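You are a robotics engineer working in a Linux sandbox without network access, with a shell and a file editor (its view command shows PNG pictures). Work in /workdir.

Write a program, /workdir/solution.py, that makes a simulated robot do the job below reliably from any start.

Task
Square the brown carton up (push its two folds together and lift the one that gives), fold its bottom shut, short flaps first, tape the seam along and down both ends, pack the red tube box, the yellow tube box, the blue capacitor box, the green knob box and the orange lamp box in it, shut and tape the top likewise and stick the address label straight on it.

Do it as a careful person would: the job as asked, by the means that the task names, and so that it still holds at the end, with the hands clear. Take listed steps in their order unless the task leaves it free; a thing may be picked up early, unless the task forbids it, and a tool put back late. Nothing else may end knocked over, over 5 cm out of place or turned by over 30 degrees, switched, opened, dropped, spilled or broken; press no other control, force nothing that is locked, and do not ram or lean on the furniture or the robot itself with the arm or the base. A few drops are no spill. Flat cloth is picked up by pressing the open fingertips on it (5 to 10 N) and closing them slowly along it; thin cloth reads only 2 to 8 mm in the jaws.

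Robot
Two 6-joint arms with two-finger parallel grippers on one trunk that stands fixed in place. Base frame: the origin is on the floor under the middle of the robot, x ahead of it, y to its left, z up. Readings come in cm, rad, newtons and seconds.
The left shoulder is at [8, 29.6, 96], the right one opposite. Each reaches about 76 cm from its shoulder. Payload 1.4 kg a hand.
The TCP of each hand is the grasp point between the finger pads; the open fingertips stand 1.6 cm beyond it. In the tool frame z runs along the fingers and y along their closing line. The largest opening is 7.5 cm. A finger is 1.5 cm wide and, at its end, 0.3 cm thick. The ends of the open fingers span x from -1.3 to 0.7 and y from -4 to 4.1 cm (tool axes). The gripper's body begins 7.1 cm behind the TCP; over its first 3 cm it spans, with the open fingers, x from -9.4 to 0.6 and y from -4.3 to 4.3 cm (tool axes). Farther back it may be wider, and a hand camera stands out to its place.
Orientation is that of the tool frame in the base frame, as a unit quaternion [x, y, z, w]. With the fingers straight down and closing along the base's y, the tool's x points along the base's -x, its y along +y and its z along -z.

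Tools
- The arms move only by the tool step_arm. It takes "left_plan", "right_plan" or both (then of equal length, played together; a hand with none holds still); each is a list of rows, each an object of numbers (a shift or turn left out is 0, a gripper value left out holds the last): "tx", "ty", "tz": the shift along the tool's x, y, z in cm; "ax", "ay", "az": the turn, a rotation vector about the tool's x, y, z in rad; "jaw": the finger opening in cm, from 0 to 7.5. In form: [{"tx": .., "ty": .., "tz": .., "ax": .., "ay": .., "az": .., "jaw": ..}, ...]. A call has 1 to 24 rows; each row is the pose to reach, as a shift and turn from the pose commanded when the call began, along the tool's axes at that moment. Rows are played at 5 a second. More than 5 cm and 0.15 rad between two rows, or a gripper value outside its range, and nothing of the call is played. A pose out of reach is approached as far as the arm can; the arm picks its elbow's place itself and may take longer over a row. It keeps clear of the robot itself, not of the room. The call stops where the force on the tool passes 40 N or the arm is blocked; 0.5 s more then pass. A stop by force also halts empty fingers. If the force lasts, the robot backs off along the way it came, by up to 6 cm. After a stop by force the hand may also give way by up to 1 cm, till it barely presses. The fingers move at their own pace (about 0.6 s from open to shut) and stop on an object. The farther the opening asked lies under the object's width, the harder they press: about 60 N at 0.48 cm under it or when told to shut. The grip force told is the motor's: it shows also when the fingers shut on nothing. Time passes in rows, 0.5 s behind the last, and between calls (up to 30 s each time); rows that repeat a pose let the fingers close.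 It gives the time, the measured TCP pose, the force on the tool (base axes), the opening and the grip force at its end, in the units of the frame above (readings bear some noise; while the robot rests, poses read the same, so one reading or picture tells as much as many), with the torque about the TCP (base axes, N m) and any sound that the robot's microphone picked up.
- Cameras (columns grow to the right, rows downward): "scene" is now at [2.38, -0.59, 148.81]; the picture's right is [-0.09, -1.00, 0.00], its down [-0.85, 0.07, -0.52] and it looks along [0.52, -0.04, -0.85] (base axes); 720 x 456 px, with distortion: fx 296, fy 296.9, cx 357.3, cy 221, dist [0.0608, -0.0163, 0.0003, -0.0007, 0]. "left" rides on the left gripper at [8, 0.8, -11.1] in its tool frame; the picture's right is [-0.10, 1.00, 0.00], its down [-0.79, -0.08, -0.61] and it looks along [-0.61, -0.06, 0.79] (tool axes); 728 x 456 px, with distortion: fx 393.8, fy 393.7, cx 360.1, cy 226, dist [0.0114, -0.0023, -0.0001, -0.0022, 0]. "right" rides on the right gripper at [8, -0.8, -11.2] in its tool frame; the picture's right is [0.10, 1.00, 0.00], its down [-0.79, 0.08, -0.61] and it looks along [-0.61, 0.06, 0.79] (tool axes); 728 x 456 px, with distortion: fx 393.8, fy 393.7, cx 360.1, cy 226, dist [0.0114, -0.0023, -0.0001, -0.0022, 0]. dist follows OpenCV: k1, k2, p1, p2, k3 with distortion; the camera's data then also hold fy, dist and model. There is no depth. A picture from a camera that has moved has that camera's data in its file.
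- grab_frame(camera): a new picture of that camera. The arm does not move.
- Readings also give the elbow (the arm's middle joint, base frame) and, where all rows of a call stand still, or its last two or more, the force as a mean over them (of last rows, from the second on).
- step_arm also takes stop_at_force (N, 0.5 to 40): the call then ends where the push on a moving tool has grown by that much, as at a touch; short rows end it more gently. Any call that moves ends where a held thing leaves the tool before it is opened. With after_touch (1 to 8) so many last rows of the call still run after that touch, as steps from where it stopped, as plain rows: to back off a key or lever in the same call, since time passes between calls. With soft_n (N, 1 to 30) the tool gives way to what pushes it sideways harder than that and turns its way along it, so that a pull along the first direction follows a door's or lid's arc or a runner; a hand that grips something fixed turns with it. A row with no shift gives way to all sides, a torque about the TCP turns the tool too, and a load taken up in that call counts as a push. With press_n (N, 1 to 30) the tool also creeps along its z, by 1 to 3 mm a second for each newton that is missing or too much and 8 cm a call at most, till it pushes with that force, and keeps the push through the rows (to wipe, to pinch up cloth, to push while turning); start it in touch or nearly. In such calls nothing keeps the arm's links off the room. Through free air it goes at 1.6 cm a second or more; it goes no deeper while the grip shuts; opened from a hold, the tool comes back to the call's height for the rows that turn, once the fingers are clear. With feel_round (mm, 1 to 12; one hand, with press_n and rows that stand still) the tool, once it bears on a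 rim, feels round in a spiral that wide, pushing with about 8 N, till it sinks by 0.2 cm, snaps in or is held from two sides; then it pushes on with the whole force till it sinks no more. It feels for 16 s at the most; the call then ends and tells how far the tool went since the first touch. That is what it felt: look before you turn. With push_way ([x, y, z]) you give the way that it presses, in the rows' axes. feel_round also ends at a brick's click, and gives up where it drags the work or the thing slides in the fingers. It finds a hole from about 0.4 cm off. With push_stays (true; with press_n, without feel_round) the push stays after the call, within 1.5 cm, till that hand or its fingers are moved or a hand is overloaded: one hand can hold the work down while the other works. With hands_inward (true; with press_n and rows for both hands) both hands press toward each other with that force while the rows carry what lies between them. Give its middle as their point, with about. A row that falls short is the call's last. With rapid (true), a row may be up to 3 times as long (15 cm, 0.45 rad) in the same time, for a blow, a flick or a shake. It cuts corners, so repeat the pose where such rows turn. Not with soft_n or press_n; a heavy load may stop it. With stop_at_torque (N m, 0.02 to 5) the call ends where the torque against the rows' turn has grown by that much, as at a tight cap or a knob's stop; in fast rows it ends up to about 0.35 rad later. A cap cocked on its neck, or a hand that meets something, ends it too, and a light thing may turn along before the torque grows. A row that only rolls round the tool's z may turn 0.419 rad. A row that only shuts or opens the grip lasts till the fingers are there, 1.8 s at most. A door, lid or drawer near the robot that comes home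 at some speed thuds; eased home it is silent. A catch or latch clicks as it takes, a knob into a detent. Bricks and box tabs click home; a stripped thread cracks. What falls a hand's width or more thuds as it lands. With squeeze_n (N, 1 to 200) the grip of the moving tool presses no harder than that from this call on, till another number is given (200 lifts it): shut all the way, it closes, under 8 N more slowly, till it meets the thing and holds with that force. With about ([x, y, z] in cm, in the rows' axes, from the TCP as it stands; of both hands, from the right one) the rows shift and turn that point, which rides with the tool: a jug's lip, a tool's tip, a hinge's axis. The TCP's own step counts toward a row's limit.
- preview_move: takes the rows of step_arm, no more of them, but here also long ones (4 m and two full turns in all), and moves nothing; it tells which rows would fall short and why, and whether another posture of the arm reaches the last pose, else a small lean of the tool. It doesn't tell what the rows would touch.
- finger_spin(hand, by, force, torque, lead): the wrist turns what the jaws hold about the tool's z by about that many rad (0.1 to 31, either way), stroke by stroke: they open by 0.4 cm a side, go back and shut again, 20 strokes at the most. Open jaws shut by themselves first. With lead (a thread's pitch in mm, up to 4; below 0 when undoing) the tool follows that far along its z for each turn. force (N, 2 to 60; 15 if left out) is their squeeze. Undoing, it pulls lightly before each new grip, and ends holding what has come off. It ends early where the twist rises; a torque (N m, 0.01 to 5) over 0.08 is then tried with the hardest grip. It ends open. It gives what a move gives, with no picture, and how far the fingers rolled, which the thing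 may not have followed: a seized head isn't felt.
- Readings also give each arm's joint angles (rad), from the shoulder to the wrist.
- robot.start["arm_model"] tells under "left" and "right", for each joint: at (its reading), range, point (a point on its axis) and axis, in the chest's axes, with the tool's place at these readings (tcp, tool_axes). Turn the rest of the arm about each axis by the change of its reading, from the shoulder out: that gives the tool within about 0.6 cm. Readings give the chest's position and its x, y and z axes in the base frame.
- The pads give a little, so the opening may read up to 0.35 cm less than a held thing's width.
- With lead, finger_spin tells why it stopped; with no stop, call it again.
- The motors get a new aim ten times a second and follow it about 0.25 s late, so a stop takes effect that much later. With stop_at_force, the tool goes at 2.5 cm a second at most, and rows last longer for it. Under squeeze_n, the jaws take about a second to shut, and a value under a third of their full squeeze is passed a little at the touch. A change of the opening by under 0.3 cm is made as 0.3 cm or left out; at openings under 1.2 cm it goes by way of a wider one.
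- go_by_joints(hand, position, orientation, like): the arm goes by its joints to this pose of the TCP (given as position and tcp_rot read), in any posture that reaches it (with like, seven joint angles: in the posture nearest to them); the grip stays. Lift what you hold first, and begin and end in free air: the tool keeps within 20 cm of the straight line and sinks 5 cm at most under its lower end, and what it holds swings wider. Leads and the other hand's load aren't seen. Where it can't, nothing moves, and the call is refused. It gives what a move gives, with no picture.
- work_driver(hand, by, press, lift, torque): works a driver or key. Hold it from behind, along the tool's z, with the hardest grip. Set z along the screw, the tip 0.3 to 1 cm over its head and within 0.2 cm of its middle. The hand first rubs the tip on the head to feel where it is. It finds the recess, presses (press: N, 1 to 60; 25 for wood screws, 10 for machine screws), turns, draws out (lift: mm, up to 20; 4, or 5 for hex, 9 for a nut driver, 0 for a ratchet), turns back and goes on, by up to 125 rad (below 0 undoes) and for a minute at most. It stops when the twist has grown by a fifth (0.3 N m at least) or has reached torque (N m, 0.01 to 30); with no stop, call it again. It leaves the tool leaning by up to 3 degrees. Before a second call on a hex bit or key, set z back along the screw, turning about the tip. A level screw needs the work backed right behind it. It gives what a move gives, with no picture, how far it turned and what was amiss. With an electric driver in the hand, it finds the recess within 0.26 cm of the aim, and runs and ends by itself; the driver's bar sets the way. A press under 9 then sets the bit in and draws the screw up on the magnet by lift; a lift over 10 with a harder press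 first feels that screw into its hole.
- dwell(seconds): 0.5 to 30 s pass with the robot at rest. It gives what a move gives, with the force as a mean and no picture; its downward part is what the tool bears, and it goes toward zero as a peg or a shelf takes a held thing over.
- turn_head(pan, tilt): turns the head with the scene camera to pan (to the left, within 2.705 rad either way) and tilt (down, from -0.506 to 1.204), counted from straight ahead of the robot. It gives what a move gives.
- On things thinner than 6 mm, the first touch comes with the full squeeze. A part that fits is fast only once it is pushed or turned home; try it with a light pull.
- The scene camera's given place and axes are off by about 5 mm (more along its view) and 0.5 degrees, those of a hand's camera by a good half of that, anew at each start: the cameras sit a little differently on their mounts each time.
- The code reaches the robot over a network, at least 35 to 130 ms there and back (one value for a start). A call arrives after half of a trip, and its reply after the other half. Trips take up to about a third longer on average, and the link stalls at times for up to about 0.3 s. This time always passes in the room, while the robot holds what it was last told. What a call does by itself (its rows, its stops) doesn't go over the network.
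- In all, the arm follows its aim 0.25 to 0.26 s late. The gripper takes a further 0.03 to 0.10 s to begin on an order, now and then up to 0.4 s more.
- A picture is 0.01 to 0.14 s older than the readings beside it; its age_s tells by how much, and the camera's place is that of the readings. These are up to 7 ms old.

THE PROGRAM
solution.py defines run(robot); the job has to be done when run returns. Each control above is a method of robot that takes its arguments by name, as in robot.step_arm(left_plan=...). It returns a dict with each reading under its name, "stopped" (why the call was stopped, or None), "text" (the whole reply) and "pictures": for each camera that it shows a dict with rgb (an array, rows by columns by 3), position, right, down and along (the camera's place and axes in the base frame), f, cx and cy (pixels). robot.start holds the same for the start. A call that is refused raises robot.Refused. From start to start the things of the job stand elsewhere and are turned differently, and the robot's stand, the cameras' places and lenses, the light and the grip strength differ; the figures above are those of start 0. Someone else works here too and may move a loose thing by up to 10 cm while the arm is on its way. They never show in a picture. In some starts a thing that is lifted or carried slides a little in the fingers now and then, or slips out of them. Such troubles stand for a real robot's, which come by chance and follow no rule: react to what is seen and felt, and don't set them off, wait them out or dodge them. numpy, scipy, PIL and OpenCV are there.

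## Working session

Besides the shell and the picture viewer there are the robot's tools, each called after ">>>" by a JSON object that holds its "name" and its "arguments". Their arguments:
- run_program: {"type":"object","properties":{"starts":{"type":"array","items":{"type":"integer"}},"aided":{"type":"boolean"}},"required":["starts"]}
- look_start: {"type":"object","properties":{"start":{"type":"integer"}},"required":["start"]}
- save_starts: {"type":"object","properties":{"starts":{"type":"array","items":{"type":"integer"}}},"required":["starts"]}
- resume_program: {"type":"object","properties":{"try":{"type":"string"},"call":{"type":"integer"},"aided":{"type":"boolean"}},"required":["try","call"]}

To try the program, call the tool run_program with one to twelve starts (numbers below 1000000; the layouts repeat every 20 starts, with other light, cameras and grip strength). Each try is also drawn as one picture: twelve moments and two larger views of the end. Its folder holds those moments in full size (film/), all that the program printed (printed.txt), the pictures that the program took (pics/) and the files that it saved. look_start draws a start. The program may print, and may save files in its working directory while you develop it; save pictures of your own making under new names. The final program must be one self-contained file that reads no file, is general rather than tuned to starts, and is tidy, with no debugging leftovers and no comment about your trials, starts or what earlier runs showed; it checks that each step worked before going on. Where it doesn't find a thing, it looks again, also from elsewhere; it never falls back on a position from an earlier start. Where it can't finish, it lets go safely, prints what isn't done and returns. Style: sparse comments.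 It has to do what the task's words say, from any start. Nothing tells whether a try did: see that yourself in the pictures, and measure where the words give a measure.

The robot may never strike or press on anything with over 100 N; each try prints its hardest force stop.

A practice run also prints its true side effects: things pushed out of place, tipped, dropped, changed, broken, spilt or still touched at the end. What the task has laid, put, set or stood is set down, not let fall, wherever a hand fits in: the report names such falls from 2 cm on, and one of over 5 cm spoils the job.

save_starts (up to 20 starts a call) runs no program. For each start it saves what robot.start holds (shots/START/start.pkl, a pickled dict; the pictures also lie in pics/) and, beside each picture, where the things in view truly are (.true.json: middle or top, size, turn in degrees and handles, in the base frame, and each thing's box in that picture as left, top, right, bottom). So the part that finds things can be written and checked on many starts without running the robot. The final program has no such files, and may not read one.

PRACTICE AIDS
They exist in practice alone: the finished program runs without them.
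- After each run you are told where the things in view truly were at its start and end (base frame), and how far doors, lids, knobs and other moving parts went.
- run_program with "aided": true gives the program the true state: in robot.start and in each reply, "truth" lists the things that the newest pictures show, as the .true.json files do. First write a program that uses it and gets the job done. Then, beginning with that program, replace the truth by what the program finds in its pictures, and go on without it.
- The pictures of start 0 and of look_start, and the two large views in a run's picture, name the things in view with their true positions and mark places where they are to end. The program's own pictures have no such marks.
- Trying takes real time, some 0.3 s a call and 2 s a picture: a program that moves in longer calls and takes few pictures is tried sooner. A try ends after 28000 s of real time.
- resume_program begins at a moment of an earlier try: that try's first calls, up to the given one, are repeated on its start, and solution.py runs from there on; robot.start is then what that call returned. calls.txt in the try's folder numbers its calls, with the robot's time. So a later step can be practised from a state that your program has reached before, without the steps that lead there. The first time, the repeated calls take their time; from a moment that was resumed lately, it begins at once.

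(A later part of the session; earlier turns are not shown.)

View /workdir/tmp/a.png

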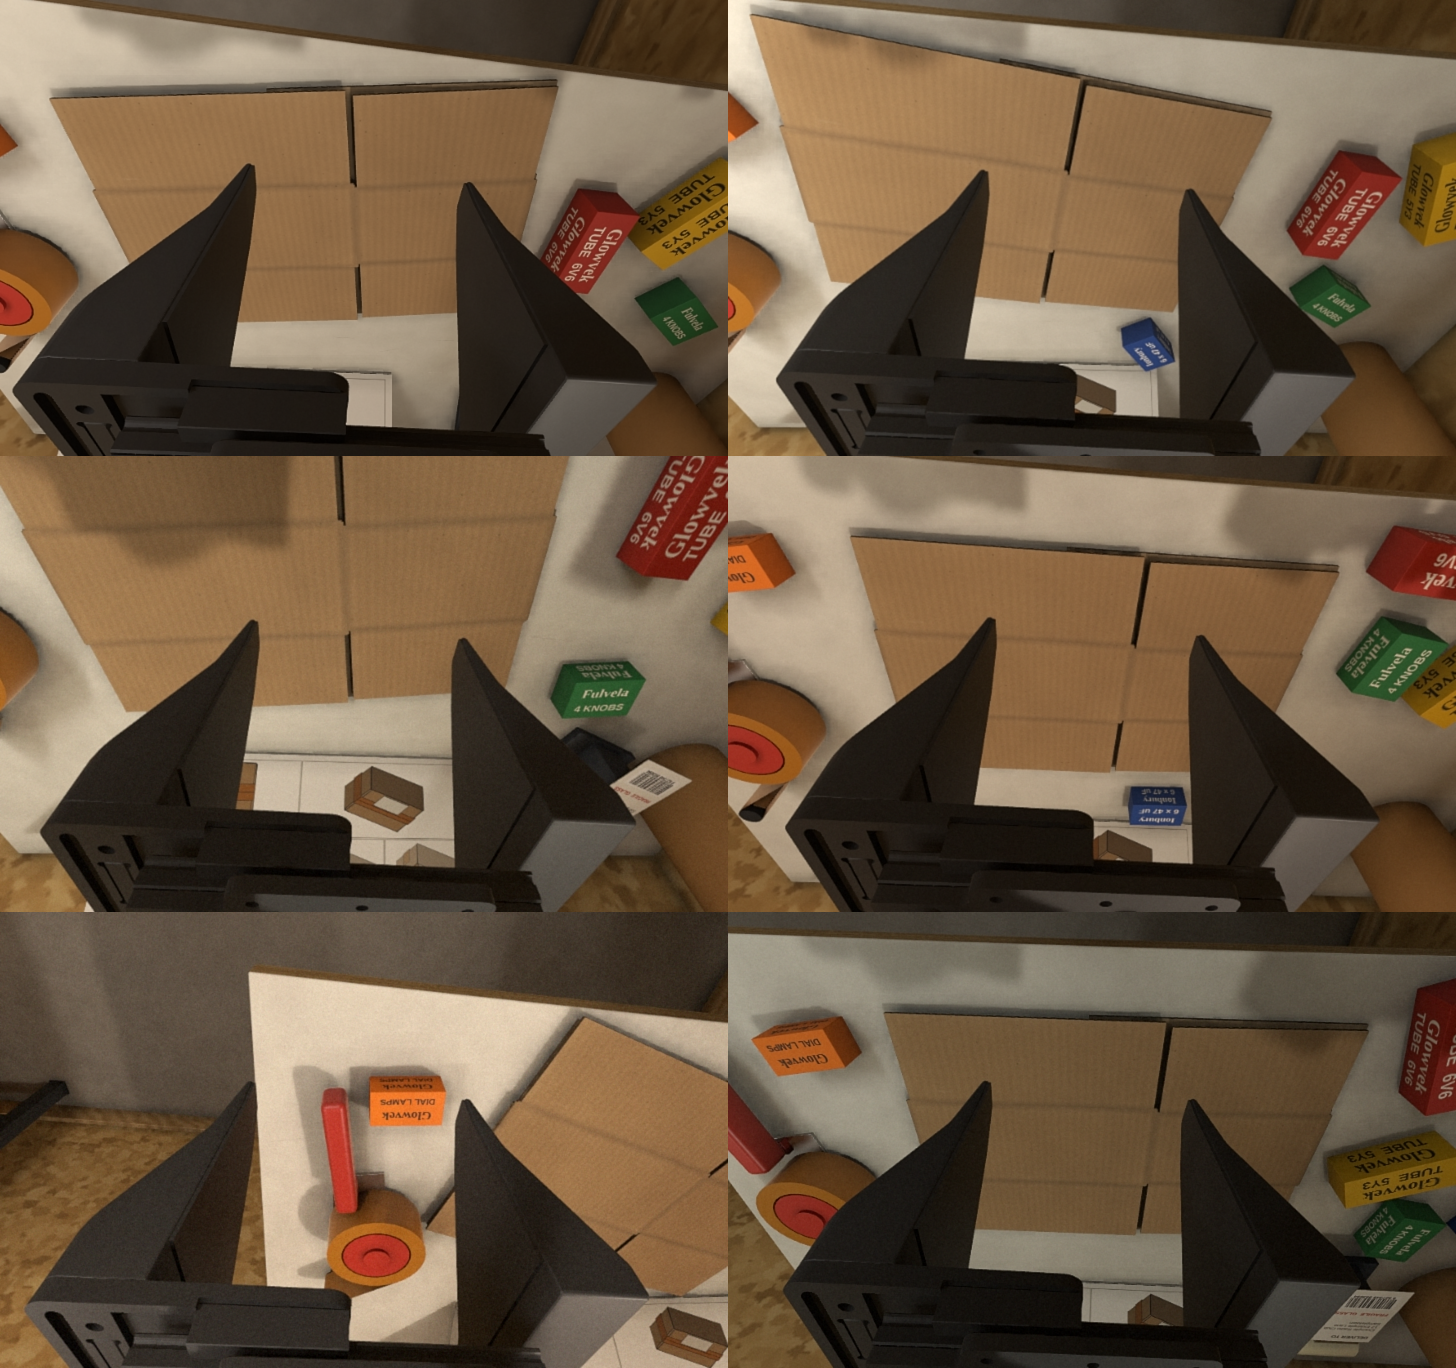

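View /workdir/tmp/b.png

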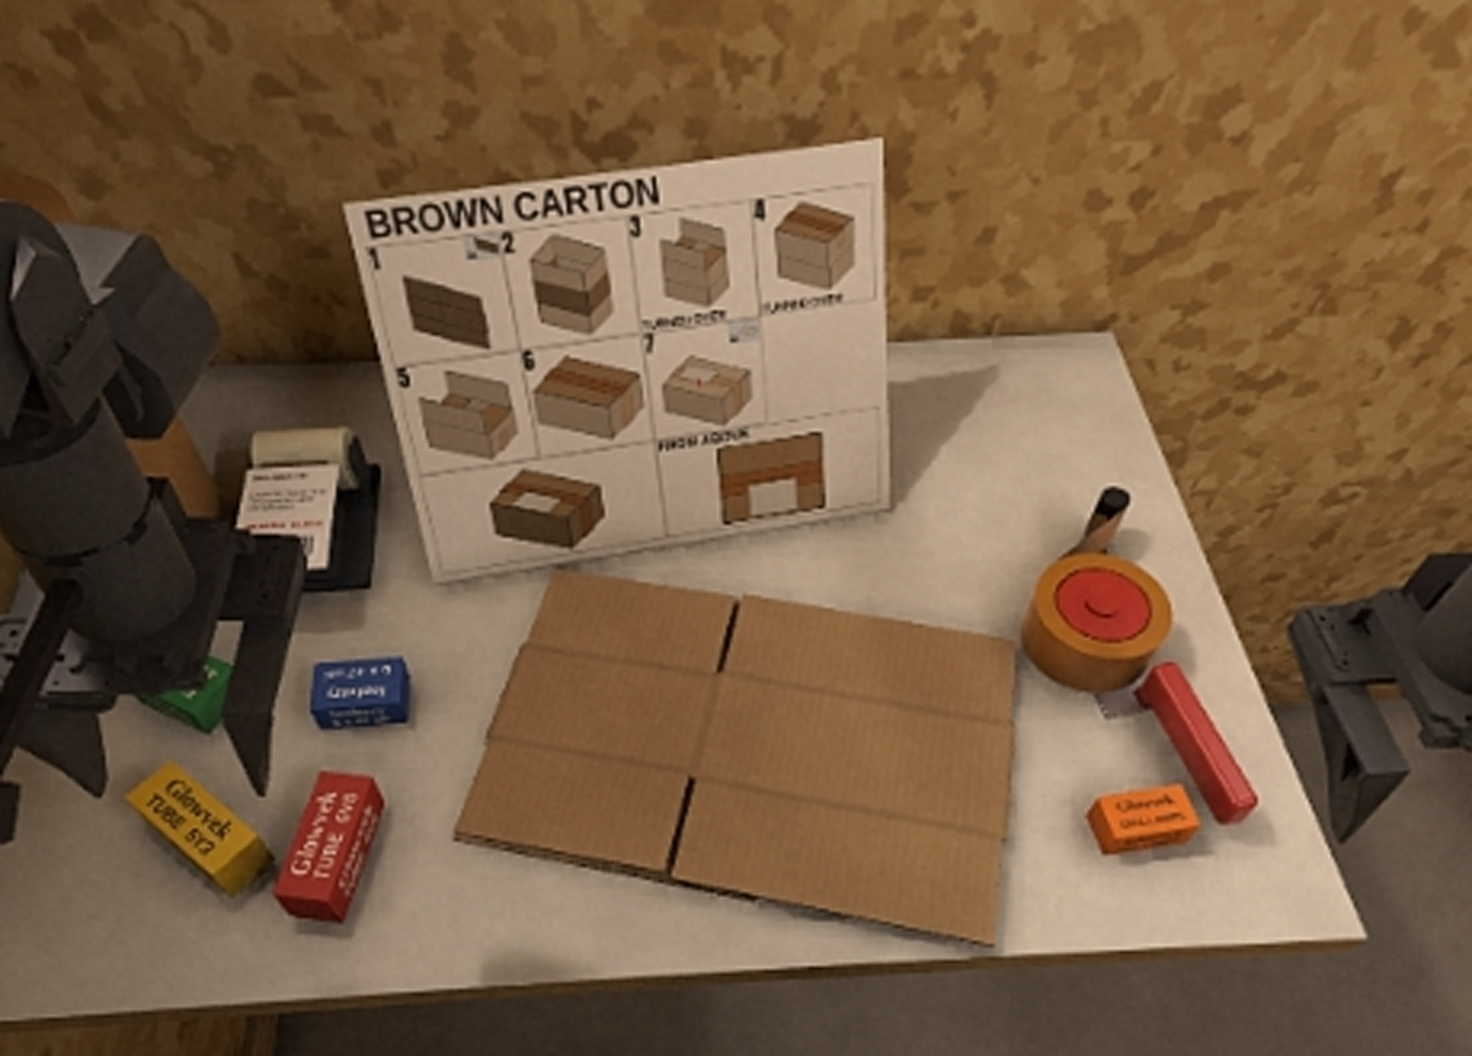

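```bash
mkdir -p /workdir/dev && cd /workdir/dev && cat > kin.py <<'EOF'
import numpy as np
from scipy.spatial.transform import Rotation as Rot


def unit(v):
    v = np.asarray(v, float)
    return v / np.linalg.norm(v)


def rot(axis, angle):
    x, y, z = unit(axis)
    k = np.array([[0, -z, y], [z, 0, -x], [-y, x, 0]])
    return np.eye(3) + np.sin(angle) * k + (1 - np.cos(angle)) * k @ k


def rotvec(R):
    return Rot.from_matrix(R).as_rotvec()


def frame(z, y=None, x=None):
    z = unit(z)
    if y is not None:
        y = unit(np.asarray(y, float) - z * np.dot(y, z))
        x = np.cross(y, z)
    else:
        x = unit(np.asarray(x, float) - z * np.dot(x, z))
        y = np.cross(z, x)
    return np.column_stack([x, y, z])


class Chain:
    USED = [0, 1, 3, 4, 5, 6]

    def __init__(self, model, chest):
        u = self.USED
        self.at = np.array(model['at'])[u]
        self.lim = np.array(model['range'])[u]
        self.point = np.array(model['point'])[u] + chest
        self.axis = np.array([unit(model['axis'][i]) for i in u])
        self.tcp = np.array(model['tcp']) + chest
        a, _, b = np.linalg.svd(np.array(model['tool_axes']).T)
        self.R0 = a @ b

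    def fk(self, q, full=False):
        R, t = np.eye(3), np.zeros(3)
        pts, axs = [], []
        for i in range(6):
            p = R @ self.point[i] + t
            a = R @ self.axis[i]
            pts.append(p)
            axs.append(a)
            Q = rot(a, q[i] - self.at[i])
            R, t = Q @ R, Q @ (t - p) + p
        P, R = R @ self.tcp + t, R @ self.R0
        return (P, R, np.array(pts), np.array(axs)) if full else (P, R)

    def jac(self, q):
        P, R, pts, axs = self.fk(q, True)
        return P, R, np.vstack([np.cross(axs, P - pts).T, axs.T])

    def ik(self, P, R, q0, iters=40):
        q = np.array(q0, float)
        w = np.array([1, 1, 1, 20, 20, 20.])
        for _ in range(iters):
            p, r, J = self.jac(q)
            e = np.r_[P - p, rotvec(R @ r.T)] * w
            if np.linalg.norm(e) < 0.01:
                break
            J = J * w[:, None]
            d = J.T @ np.linalg.solve(J @ J.T + 2.0 * np.eye(6), e)
            d *= min(1, 0.4 / np.abs(d).max())
            q = np.clip(q + d, self.lim[:, 0], self.lim[:, 1])
        p, r = self.fk(q)
        return q, np.linalg.norm(np.r_[P - p, 20 * rotvec(R @ r.T)])
EOF
python3 - <<'EOF'
import sys; sys.path.insert(0,'/workdir/dev')
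from kin import *
import pickle
np.set_printoptions(precision=3,suppress=True)
s0=pickle.load(open('/workdir/shots/0/start.pkl','rb'))
for side in ['left','right']:
    c=Chain(s0['arm_model'][side],np.array(s0['chest position']))
    print(side, c.fk(np.array([0,0,np.pi/2,0,np.pi/2,0]),True))
    for i in range(1,20,4):
        s=pickle.load(open(f'/workdir/shots/{i}/start.pkl','rb'))
        q=np.array(s[side+'_joint angles'])[c.USED]
        P,R=c.fk(q)
        print(P-s[side+'_position'],rotvec(R@Rot.from_quat(s[side+'_tcp_rot']).as_matrix().T))
# platform edge
import cv2
def ray(p,u,v):
    K=np.array([[p['f'],0,p['cx']],[0,p['fy'],p['cy']],[0,0,1]])
    x,y=cv2.undistortPoints(np.array([[[u,v]]],float),K,p['dist'])[0,0]
    return p['right']*x+p['down']*y+p['along']
def hit(p,u,v,z):
    d=ray(p,u,v); return p['position']+d*(z-p['position'][2])/d[2]
p=s0['pictures']['scene']
for uv in [(200,333),(500,313),(620,450),(172,400),(512,362)]:
    print(uv,[hit(p,*uv,z) for z in (88,89.3)])
for uv in [(151,296),(549,263),(477,103),(230,117),(332,151),(453,146)]:
    print(uv,hit(p,*uv,74))
EOF
```

```text
left (array([ 56.55 ,  29.989, 124.019]), array([[-0.,  0.,  1.],
       [-0.,  1., -0.],
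       [-1., -0., -0.]]), array([[  6.01 ,  29.99 ,  91.93 ],
       [  8.008,  29.986,  96.02 ],
       [  8.008,  29.983, 122.416],
       [ 32.515,  29.984, 128.423],
       [ 39.916,  29.994, 132.369],
       [ 43.446,  29.987, 128.415]]), array([[ 0.,  0., -1.],
       [ 0.,  1.,  0.],
       [ 0.,  1.,  0.],
       [ 0.,  1.,  0.],
       [ 0., -0.,  1.],
       [-1.,  0.,  0.]]))
[-0.003  0.024  0.021] [0.    0.001 0.001]
[ 0.029 -0.013 -0.003] [ 0.003  0.    -0.002]
[-0.038  0.017 -0.018] [-0.     0.001  0.001]
[-0.003 -0.011 -0.004] [-0.001  0.003  0.001]
[-0.015  0.04   0.016] [-0.     0.     0.001]
right (array([ 56.546, -30.015, 124.01 ]), array([[ 0.,  0.,  1.],
       [-0.,  1., -0.],
       [-1., -0.,  0.]]), array([[  6.01 , -30.01 ,  91.93 ],
       [  8.005, -30.008,  96.02 ],
       [  8.009, -30.011, 122.425],
       [ 32.519, -30.009, 128.418],
       [ 39.913, -30.008, 132.359],
       [ 43.441, -30.01 , 128.412]]), array([[ 0.,  0.,  1.],
       [ 0.,  1.,  0.],
       [ 0.,  1.,  0.],
       [ 0.,  1., -0.],
       [-0., -0., -1.],
       [ 1., -0.,  0.]]))
[-0.025  0.009 -0.015] [0.    0.002 0.001]
[ 0.02  -0.024  0.03 ] [-0.001 -0.002 -0.001]
[-0.002 -0.01   0.04 ] [-0.001  0.001  0.   ]
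[-0.005  0.035  0.044] [ 0.001 -0.    -0.001]
[ 0.036 -0.011  0.019] [-0.    -0.002 -0.001]
(200, 333) [array([16.849, 28.479, 88.   ]), array([16.54 , 27.857, 89.3  ])]
(500, 313) [array([ 15.531, -30.294,  88.   ]), array([ 15.25 , -29.659,  89.3  ])]
(620, 450) [array([ -6.393, -41.621,  88.   ]), array([ -6.206, -40.743,  89.3  ])]
(172, 400) [array([ 6.305, 30.938, 88.   ]), array([ 6.221, 30.264, 89.3  ])]
(512, 362) [array([  6.867, -29.414,  88.   ]), array([  6.772, -28.798,  89.3  ])]
(151, 296) [30.352 48.837 74.   ]
(549, 263) [ 30.4  -54.39  74.  ]
(477, 103) [ 96.37  -54.545  74.   ]
(230, 117) [96.34  38.429 74.   ]
(332, 151) [76.551  1.818 74.   ]
(453, 146) [ 75.175 -40.053  74.   ]
```

```bash
cd /workdir/dev && cat > explib.py <<'EOF'
import pickle
np.set_printoptions(precision=2, suppress=True, linewidth=160)
DOWN = np.array([[-1., 0, 0], [0, 1, 0], [0, 0, -1]])
X, Y, Z = np.eye(3)


class Arm:
    def __init__(s, bot, side):
        s.bot, s.side = bot, side
        st = bot.robot.start
        s.chain = Chain(MODEL[side], np.array([0, 0, 96.]))
        s.read(st)
        s.P, s.R = s.p.copy(), s.r.copy()

    def read(s, r):
        k = s.side + '_'
        s.p = np.array(r[k + 'position'])
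        s.r = Rot.from_quat(r[k + 'tcp_rot']).as_matrix()
        s.f = np.array(r[k + 'contact_force'])
        s.m = np.array(r[k + 'moment'])
        s.w = r[k + 'grip_width']
        s.gf = r[k + 'finger_force']
        s.q = np.array(r[k + 'joint angles'])[Chain.USED]

    def show(s):
        return f'{s.side[0].upper()} p{s.p} err{s.p - s.P} rerr{np.degrees(rotvec(s.r @ s.R.T))} f{s.f} w{s.w} gf{s.gf} q{s.q}'


def line(P0, R0, P1, R1, dp=3.0, da=0.12, n=None):
    v = rotvec(R1 @ R0.T)
    n = n or int(max(1, np.ceil(np.linalg.norm(P1 - P0) / dp), np.ceil(np.linalg.norm(v) / da)))
    return [(P0 + (P1 - P0) * k / n, Rot.from_rotvec(v * k / n).as_matrix() @ R0) for k in range(1, n + 1)]


class Bot:
    def __init__(s, robot):
        s.robot = robot
        s.L, s.R = Arm(s, 'left'), Arm(s, 'right')
        s.n = 0
        s.log = []

    def take(s, r):
        s.n += 1
        s.last = r
        if 'left_position' in r:
            s.L.read(r), s.R.read(r)
        return r

    def play(s, plans, jaw={}, **kw):
        n = max(len(p) for p in plans.values())
        for i in range(0, n, 24):
            args = {}
            for a, path in plans.items():
                path = (list(path) + [path[-1]] * n)[i:min(n, i + 24)]
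                rows = []
                for P, R in path:
                    t, v = a.R.T @ (P - a.P), rotvec(a.R.T @ R)
                    row = dict(zip(('tx', 'ty', 'tz', 'ax', 'ay', 'az'), map(float, np.r_[t, v])))
                    if a in jaw:
                        row['jaw'] = jaw[a]
                    rows.append(row)
                args[a.side + '_plan'] = rows
                a.P, a.R = path[-1]
            r = s.take(s.robot.step_arm(**args, **kw))
            if r['stopped']:
                print('STOPPED', r['stopped'])
                for a in plans:
                    a.P, a.R = a.p.copy(), a.r.copy()
                break
        return r

    def move(s, a, P=None, R=None, jaw=None, dp=3.0, da=0.12, **kw):
        P = a.P if P is None else np.array(P, float)
        R = a.R if R is None else R
        r = s.play({a: line(a.P, a.R, P, R, dp, da)}, {} if jaw is None else {a: jaw}, **kw)
        print(s.n, a.show())
        return r

    def jgo(s, a, P, R, q=None):
        kw = {} if q is None else dict(like=[float(v) for v in np.insert(q, 2, 0)])
        r = s.take(s.robot.go_by_joints(hand=a.side, position=[float(v) for v in P], orientation=[float(v) for v in Rot.from_matrix(R).as_quat()], **kw))
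        a.P, a.R = np.array(P, float), R
        print(s.n, a.show(), r['stopped'])
        return r

    def pic(s, cam, name=None):
        r = s.take(s.robot.grab_frame(camera=cam))
        p = r['pictures'][cam]
        if name:
            pickle.dump((p, r.get('truth'), {a.side: (a.p, a.r, a.q, a.w) for a in (s.L, s.R)}), open(name + '.pkl', 'wb'))
        return p

    def truth(s, r=None):
        t = (r or s.last).get('truth')
        if isinstance(t, dict):
            t = t['things']
        return {x['name']: x for x in t}
EOF
python3 - <<'EOF'
import pickle
s0=pickle.load(open('/workdir/shots/0/start.pkl','rb'))
open('/workdir/dev/model.py','w').write('MODEL = '+repr(s0['arm_model'])+'\n')
EOF
cat > mk.sh <<'EOF'
#!/bin/bash
cd /workdir/dev; cat kin.py model.py explib.py "$@" > ../solution.py; python3 -m py_compile ../solution.py
EOF
chmod +x mk.sh
cat > e1.py <<'EOF'
import time
def cam_pose(target, along, dist, right):
    # tool pose that puts the hand camera at target - along*dist
    along = unit(along)
    right = unit(np.array(right) - along * np.dot(right, along))
    C = np.column_stack([right, np.cross(along, right), along])
    T = np.column_stack([unit([0.1, 1, 0]), unit([-.79, .08, -.61]), unit([-.61, .06, .79])])
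    a, _, b = np.linalg.svd(C @ T.T)
    R = a @ b
    return np.array(target) - along * dist - R @ np.array([8, -.8, -11.2]), R

def run(robot):
    print(robot.start.keys(), robot.start.get('truth'))
    print([m for m in dir(robot) if not m.startswith('_')])
    b = Bot(robot)
    L, R = b.L, b.R
    r = b.move(R, [36, -43, 92], DOWN)
    print(r['text'], r.keys(), list(r['pictures']))
    g = np.array([53.4, -43.3, 76.9])
    r = b.jgo(R, [42, -43, 90], rot(Y, -0.0) @ DOWN)
    print(r['text'])
    b.pic('right', 'g0')
    print(b.last['text'], b.last.keys())
    b.move(R, [52, -43, 86], DOWN); b.pic('right', 'g1')
    b.move(R, [52, -36, 88], rot(Z, -1.2) @ DOWN); b.pic('right', 'g2')
    b.move(R, [50, -32, 84], rot(Z, -1.57) @ DOWN); b.pic('right', 'g3')
    b.move(R, [58, -36, 85], rot(Y, -0.4) @ rot(Z, -1.57) @ DOWN); b.pic('right', 'g4')
    b.move(R, [48, -40, 92], DOWN)
    b.move(R, [50, -50, 84], rot(Z, 1.4) @ DOWN); b.pic('right', 'g5')
    b.move(R, [48, -40, 92], DOWN)
    b.move(R, [62, -18, 100], rot(Z, 0.2) @ rot(Y, -0.9) @ DOWN); b.pic('right', 'c0')
    b.move(R, [62, -18, 90], rot(Z, 0.2) @ rot(Y, -0.9) @ DOWN); b.pic('right', 'c1')
    b.move(L, [54, 22, 88], rot(Y, -0.3) @ DOWN); b.pic('left', 'l0')
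    b.move(L, [55, 19, 80], rot(Y, -0.8) @ DOWN); b.pic('left', 'l1')
    b.move(L, [55, 19, 90], rot(Y, -0.8) @ DOWN)
    b.move(L, [62, 14, 86], rot(Y, -0.6) @ rot(Z, 1.3) @ DOWN); b.pic('left', 'l2')
    b.pic('scene', 's')
EOF
./mk.sh e1.py
```

```text
(no output)
```

>>> {"name": "run_program", "arguments": {"starts": [0], "aided": true}}

```text
start 0: the program ran to its end; ended at 31 s after 27 calls; force stops 0; side effects: none; picture: runs/003_start0/film.png
truly, at the start (base frame, cm): brown carton middle [46.7, -2.5, 74.2], turned -66.0 degrees; red tube box middle [38.9, 17.9, 76.0], turned -174.0 degrees; brown carton inside top [42.7, -4.2, 82.8], turned -66.0 degrees; yellow tube box middle [38.3, 37.1, 76.0], turned 0.0 degrees; blue capacitor box middle [66.4, 3.7, 75.5], turned -73.0 degrees; green knob box middle [52.2, 28.8, 75.6], turned -81.0 degrees; orange lamp box middle [32.9, -35.0, 75.5], turned -4.0 degrees; address label middle [66.3, 22.7, 81.5], turned -113.0 degrees; brown carton left wall middle [45.3, 0.8, 74.9], turned to 2.0 degrees (shut 90.0, open 0.0); brown carton left bottom flap middle [37.1, -2.9, 74.9], turned to 0.0 degrees (shut 90.0, open 0.0); brown carton left top flap middle [53.6, 4.4, 74.9], turned to 0.0 degrees (shut 90.0, open 0.0); red tape gun middle [53.4, -43.3, 76.9], turned 10.0 degrees; brown carton right bottom flap middle [46.7, -24.8, 74.5], turned to -0.0 degrees (shut 90.0, open 0.0); brown carton back bottom flap middle [45.0, -21.8, 75.2], turned to 0.0 degrees (shut 90.0, open 0.0); brown carton front bottom flap middle [38.1, -6.2, 74.2], turned to 0.0 degrees (shut 90.0, open 0.0); brown carton front top flap middle [55.3, 1.3, 74.2], turned to 0.0 degrees (shut 90.0, open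 0.0)
truly, at the end (base frame, cm): red tube box middle [38.9, 17.9, 76.0], turned -174.0 degrees; brown carton inside top [42.7, -4.2, 82.8], turned -66.0 degrees; yellow tube box middle [38.3, 37.1, 76.0], turned 0.0 degrees; blue capacitor box middle [66.4, 3.7, 75.5], turned -73.0 degrees; green knob box middle [52.2, 28.8, 75.6], turned -81.0 degrees; orange lamp box middle [32.9, -35.0, 75.5], turned -4.0 degrees; address label middle [66.3, 22.7, 81.5], turned -113.0 degrees; label feeder middle [70.8, 20.9, 77.7], turned -113.0 degrees; brown carton back top flap middle [62.2, -14.2, 75.2], turned to 0.0 degrees (shut 90.0, open 0.0); brown carton left top flap middle [53.6, 4.4, 74.9], turned to 0.0 degrees (shut 90.0, open 0.0); brown carton back wall middle [53.6, -18.0, 75.2], turned to 178.0 degrees (shut 90.0, open 0.0); brown carton front top flap middle [55.3, 1.3, 74.2], turned to 0.0 degrees (shut 90.0, open 0.0); brown carton back bottom flap middle [45.0, -21.8, 75.2], turned to 0.0 degrees (shut 90.0, open 0.0); brown carton left wall middle [45.3, 0.8, 74.9], turned to 2.0 degrees (shut 90.0, open 0.0); leaflet middle [84.8, -19.1, 87.3], turned -91.0 degrees; roll of packing paper middle [74.0, 38.8, 89.0], turned -90.0 degrees
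truly, parts that move: brown carton left wall turns from 90 (shut) to 0 (open) degrees: 2 at the start, 2 to 2 on the way, 2 at the end; brown carton left bottom flap turns from 90 (shut) to 0 (open) degrees: 0 at the start, 0 to 0 on the way, 0 at the end; brown carton left top flap turns from 90 (shut) to 0 (open) degrees: 0 at the start, 0 to 0 on the way, 0 at the end; brown carton right bottom flap turns from 90 (shut) to 0 (open) degrees: -0 at the start, -0 to -0 on the way, -0 at the end; brown carton back bottom flap turns from 90 (shut) to 0 (open) degrees: 0 at the start, 0 to 0 on the way, 0 at the end; brown carton front bottom flap turns from 90 (shut) to 0 (open) degrees: 0 at the start, 0 to 0 on the way, 0 at the end; brown carton front top flap turns from 90 (shut) to 0 (open) degrees: 0 at the start, 0 to 0 on the way, 0 at the end; brown carton back wall turns from 90 (shut) to 0 (open) degrees: 178 at the start, 178 to 178 on the way, 178 at the end
, 0.02, 0.0]
left_grip_width: 7.5
left_finger_force: 0.2
left_joint angles: [0.194, 0.257, 0.0, 1.628, 1.251, 1.576, 0.187]
left_elbow: [14.5, 28.31, 121.51]
right_position: [41.71, -43.41, 90.07]
right_tcp_rot: [-0.006, 1.0, -0.004, 0.005]
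right_contact_force: [-7.7, 1.3, -2.7]
right_moment: [-0.06, 0.01, 0.09]
right_grip_width: 7.5
right_finger_force: 0.1
right_joint angles: [-0.319, 0.606, 0.0, 1.347, 1.176, 1.576, -0.332]
right_elbow: [22.18, -35.29, 117.71]
chest position: [0.01, -0.01, 96.02]
chest axes: [[1.0, 0.0, 0.0], [0.0, 1.0, 0.0], [0.0, 0.0, 1.0]]
head pan, tilt: [-0.086, 1.023]
taken dict_keys(['stopped', 'text', 'taken', 'truth', 'pictures'])
4 R p[ 52.26 -43.81  86.42] err[ 0.26 -0.81  0.42] rerr[-1.03 -2.52  0.46] f[-6.1  1.   0.5] w7.5 gf0.0 q[-0.26  1.22  0.37  1.5   1.58 -0.27]
6 R p[ 50.95 -36.38  86.98] err[-1.05 -0.38 -1.02] rerr[0.21 1.94 2.17] f[14.3 -4.8  0.2] w7.5 gf0.0 q[-0.22  0.95  0.89  1.34  1.57  0.94]
8 R p[ 48.48 -32.07  83.12] err[-1.52 -0.07 -0.88] rerr[0.32 2.92 1.9 ] f[ 9.2 -1.4 -0.7] w7.5 gf0.1 q[-0.15  0.77  1.36  1.06  1.57  1.39]
10 R p[ 57.07 -35.75  84.16] err[-0.93  0.25 -0.84] rerr[-0.17  2.05 -0.74] f[ 9.3 -1.3 -0.4] w7.5 gf0.1 q[-0.22  0.75  1.42  0.62  1.5   1.38]
12 R p[ 47.58 -40.07  92.01] err[-0.42 -0.07  0.01] rerr[ 0.92 -0.92 -2.75] f[-8.2  1.8 -3.3] w7.5 gf0.0 q[-0.23  0.84  0.87  1.42  1.55 -0.18]
13 R p[ 49.47 -49.41  85.19] err[-0.53  0.59  1.19] rerr[ 0.25 -0.83 -2.14] f[0.4 0.7 1.9] w7.5 gf0.0 q[-0.33  0.84  1.14  1.15  1.56 -1.7 ]
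15 R p[ 47.76 -40.44  92.05] err[-0.24 -0.44  0.05] rerr[ 0.46 -0.69  2.06] f[-8.8  0.6 -3.8] w7.5 gf0.1 q[-0.22  0.86  0.84  1.44  1.56 -0.26]
16 R p[ 61.16 -17.95  98.69] err[-0.84  0.05 -1.31] rerr[-0.45  2.67  1.33] f[9.6 1.9 2.5] w7.5 gf0.1 q[ 0.21  0.56  1.27  0.45  1.56 -0.01]
18 R p[ 61.01 -18.11  91.07] err[-0.99 -0.11  1.07] rerr[-0.26  0.16  0.92] f[-0.1 -0.1  2.6] w7.5 gf0.1 q[ 0.21  0.58  1.57  0.09  1.57 -0.  ]
20 L p[53.1  21.63 88.22] err[-0.9  -0.37  0.22] rerr[-1.05  1.43  0.07] f[-10.4   1.3  -1.7] w7.5 gf0.1 q[0.17 0.77 1.14 0.96 1.6  0.17]
22 L p[53.85 19.24 78.81] err[-1.15  0.24 -1.19] rerr[ 0.55  4.51 -1.01] f[ 4.4 -0.7 -0.9] w7.5 gf0.0 q[ 0.26  0.66  1.89 -0.12  1.74  0.18]
24 L p[55.23 19.01 88.71] err[ 0.23  0.01 -1.29] rerr[-0.09  0.04 -0.66] f[ 0.1  1.6 -3.3] w7.5 gf0.1 q[0.26 0.46 1.79 0.1  1.75 0.18]
25 L p[61.9  13.84 86.9 ] err[-0.1  -0.16  0.9 ] rerr[ 0.91 -1.55 -0.7 ] f[-11.    2.7   0.9] w7.5 gf0.0 q[0.25 0.77 1.35 0.41 1.72 1.48]
```

```bash
cd /workdir; ls runs/003_start0 runs/003_start0/pics; head -c 3000 runs/003_start0/printed.txt | tail -c 2500; cat runs/003_start0/calls.txt | head -8; cat > dev/mont.py <<'EOF'
import sys, cv2, numpy as np, pickle
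def load(f):
    if f.endswith('.pkl'):
        return pickle.load(open(f,'rb'))[0]['rgb'][:,:,::-1]
    return cv2.imread(f)
out, cols, sc = sys.argv[1], int(sys.argv[2]), float(sys.argv[3])
ims=[]
for f in sys.argv[4:]:
    im=load(f); im=cv2.resize(im,(int(728*sc),int(456*sc)),interpolation=cv2.INTER_AREA if sc<1 else cv2.INTER_CUBIC)
    cv2.putText(im,f.split('/')[-1][:-4],(5,18),0,0.6,(0,255,255),2)
    ims.append(im)
while len(ims)%cols: ims.append(np.zeros_like(ims[0]))
cv2.imwrite(out,np.vstack([np.hstack(ims[i:i+cols]) for i in range(0,len(ims),cols)]))
EOF
D=$(dirname $(find runs/003_start0 -name g0.pkl)); echo $D; python3 dev/mont.py tmp/a.png 2 1 $D/g?.pkl; python3 dev/mont.py tmp/b.png 2 1 $D/c?.pkl $D/l?.pkl $D/s.pkl
```

```text
runs/003_start0:
c0.pkl
c1.pkl
calls.txt
film
film.png
g0.pkl
g1.pkl
g2.pkl
g3.pkl
g4.pkl
g5.pkl
l0.pkl
l1.pkl
l2.pkl
pics
printed.txt
s.pkl
solution.py

runs/003_start0/pics:
000_left.json
000_left.png
000_right.json
000_right.png
000_scene.json
000_scene.png
003_right.json
003_right.png
005_right.json
005_right.png
008_right.json
008_right.png
010_right.json
010_right.png
012_right.json
012_right.png
016_right.json
016_right.png
020_right.json
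020_right.png
022_right.json
022_right.png
025_left.json
025_left.png
027_left.json
027_left.png
031_left.json
031_left.png
032_scene.json
032_scene.png
0.4], 'yaw': -66.0, 'tilt': 0, 'foot_top_z': [74.0, 74.3]}, {'name': 'red tube box', 'centre': [38.9, 17.9, 76.0], 'size': [4.0, 10.0, 4.0], 'yaw': -174.0, 'tilt': 0, 'foot_top_z': [74.0, 78.0]}, {'name': 'brown carton inside', 'top': [42.7, -4.2, 82.8], 'size': [22.8, 15.8], 'yaw': -66.0}, {'name': 'yellow tube box', 'centre': [38.3, 37.1, 76.0], 'size': [4.0, 10.0, 4.0], 'yaw': 0.0, 'tilt': 0, 'foot_top_z': [74.0, 78.0]}, {'name': 'blue capacitor box', 'centre': [66.4, 3.7, 75.5], 'size': [4.5, 7.0, 3.0], 'yaw': -73.0, 'tilt': 0, 'foot_top_z': [74.0, 77.0]}, {'name': 'green knob box', 'centre': [52.2, 28.8, 75.6], 'size': [5.0, 7.0, 3.2], 'yaw': -81.0, 'tilt': 0, 'foot_top_z': [74.0, 77.2]}, {'name': 'orange lamp box', 'centre': [32.9, -35.0, 75.5], 'size': [3.5, 6.5, 3.0], 'yaw': -4.0, 'tilt': 0, 'foot_top_z': [74.0, 77.0]}, {'name': 'address label', 'centre': [66.3, 22.7, 81.5], 'size': [7.6, 11.4, 0.0], 'yaw': -113.0, 'tilt': 0, 'foot_top_z': [81.4, 81.6]}, {'name': 'brown carton left wall', 'centre': [45.3, 0.8, 74.9], 'moves': 'turns', 'axis': [-0.92, -0.4, 0.0], 'pivot': [48.7, -7.0, 75.0], 'now': 2.0, 'shut_open': [90.0, 0.0]}, {'name': 'brown carton left bottom flap', 'centre': [37.1, -2.9, 74.9], 'handles': [[35.0, -6.8, 75.0]], 'moves': 'turns', 'axis': [0.4, -0.92, 0.03], 'pivot': [41.0, -1.1, 74.9], 'now': 0.0, 'shut_open': [90.0, 0.0]}, {'name': 'brown carton left top flap', 'centre': [53.6, 4.4, 74.9], 'handles': [[56.7, 5.8, 74.9]], 'moves': 'turns', 'axis': [-0.4, 0.92, -0.03], 'pivot': [49.6, 2.6, 74.9], 'now': 0.0, 'shut_open': [90.0, 0.0]}, {'name': 'red tape gun', 'centre': [53.4, -43.3, 76.9], 'size':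 [30.7, 12.5, 5.8], 'yaw': 10.0, 'tilt': 0, 'foot_top_z': [74.0, 79.8], 'handles': [[44.5, -46.6, 76.9]]}, {'name': 'brown carton right bottom flap', 'centre': [46.7, -24.8, 74.5], 'handles': [[42.5, -23.7, 74.4]], 'moves': 'turns', 'axis': [-0.4, 0.92, -0.03], 'pivot': [50.7, -23.1, 74.5], 'now': -0.0, 'shut_open': [90.0, 0.0]}, {'name': 'brown carton back bottom flap', 'centre': [45.0, -21.8, 75.2], 'handles': [[43.4, -26.8, 75.2]], 'moves': 'turns', 'axis': [0.4, -0.92, 0.0], 'pivot': [48.9, -20.0, 75.2], 'now': 0.0, 'shut_open': [90.0, 0.0]}, {'name': 'brown carton front bottom flap', 'centre': [38.1, -6.2, 74.2], 'handles': [[33.4, -4.1, 74.2]], 'moves': 'turns', 'axis': [-0.4, 0.92, 0.0], 'pivot': [42.1, -4.5, 74.2], 'now': 0.0, 'shut_open': [90.0, 0.0]}, {'name': 'brown carton front top flap', 'centre': [55.3, 1.3, 74.2], 'handles1 1.4 s step_arm
2 2.3 s go_by_joints
3 2.4 s grab_frame
4 3.7 s step_arm
5 3.9 s grab_frame
6 6.5 s step_arm
7 6.5 s grab_frame
8 7.9 s step_arm
runs/003_start0
```

View /workdir/tmp/a.png

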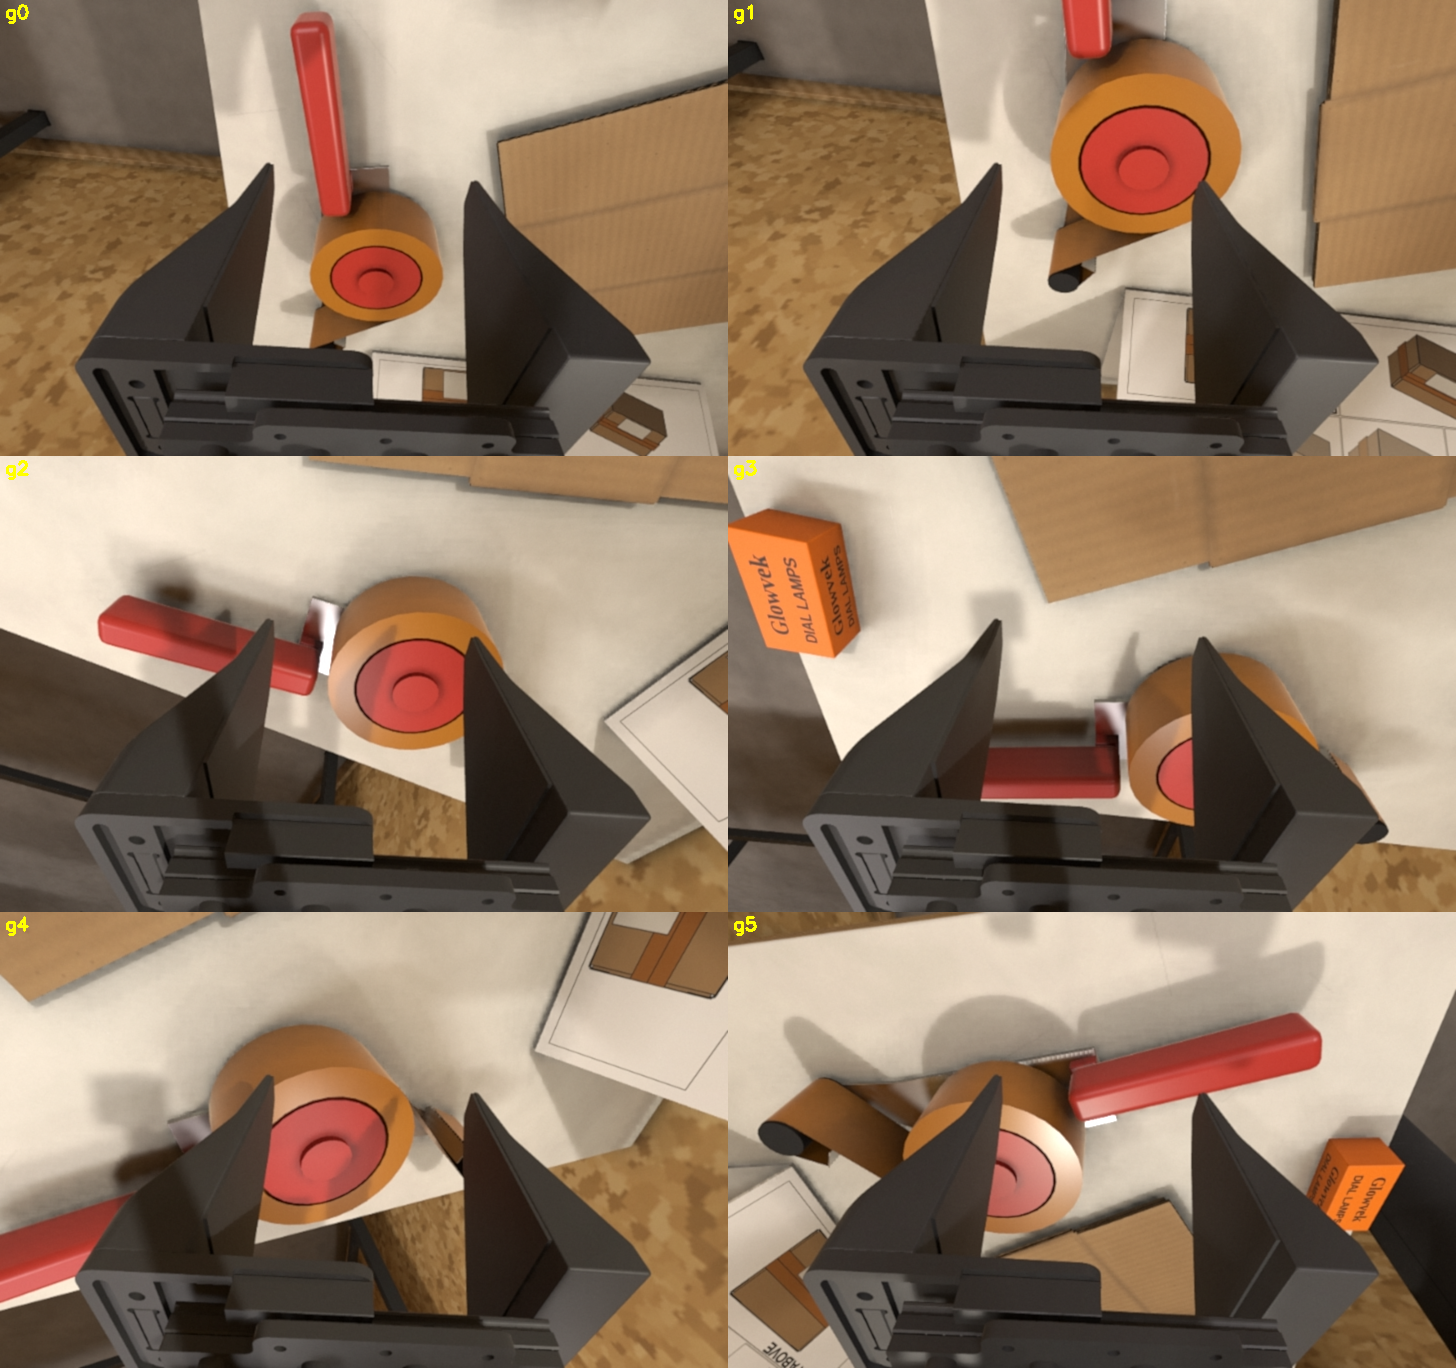

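View /workdir/tmp/b.png

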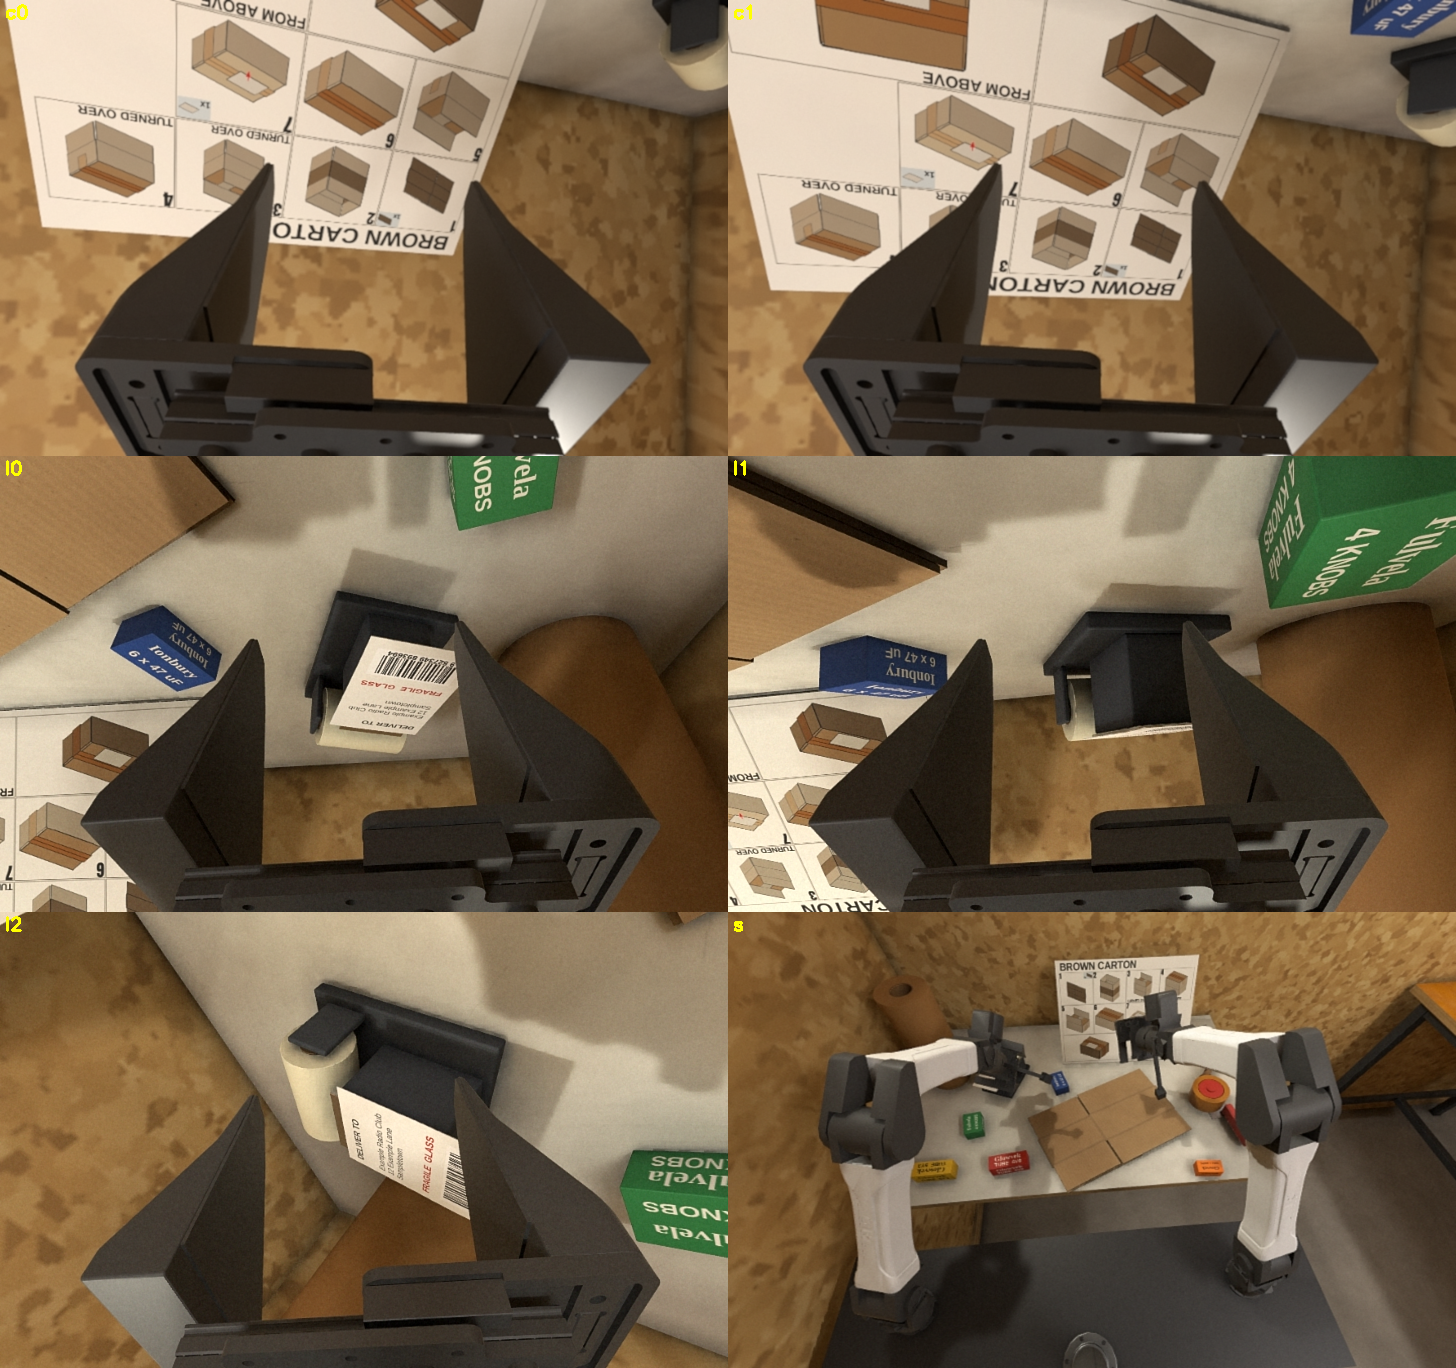

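```bash
cd /workdir; python3 -c "
import pickle,cv2,numpy as np
def L(n): return pickle.load(open('runs/003_start0/'+n+'.pkl','rb'))[0]['rgb'][:,:,::-1]
a=cv2.resize(L('g5')[110:330,0:480],None,fx=3,fy=3,interpolation=cv2.INTER_CUBIC)
b=cv2.resize(L('g1')[170:320,290:450],None,fx=3,fy=3,interpolation=cv2.INTER_CUBIC)
c=cv2.resize(L('g2')[110:260,260:420],None,fx=3,fy=3,interpolation=cv2.INTER_CUBIC)
d=cv2.resize(L('g4')[150:300,370:530],None,fx=3,fy=3,interpolation=cv2.INTER_CUBIC)
cv2.imwrite('tmp/a.png',np.vstack([a,np.hstack([b,c,d])]))
"
```

```text
(no output)
```

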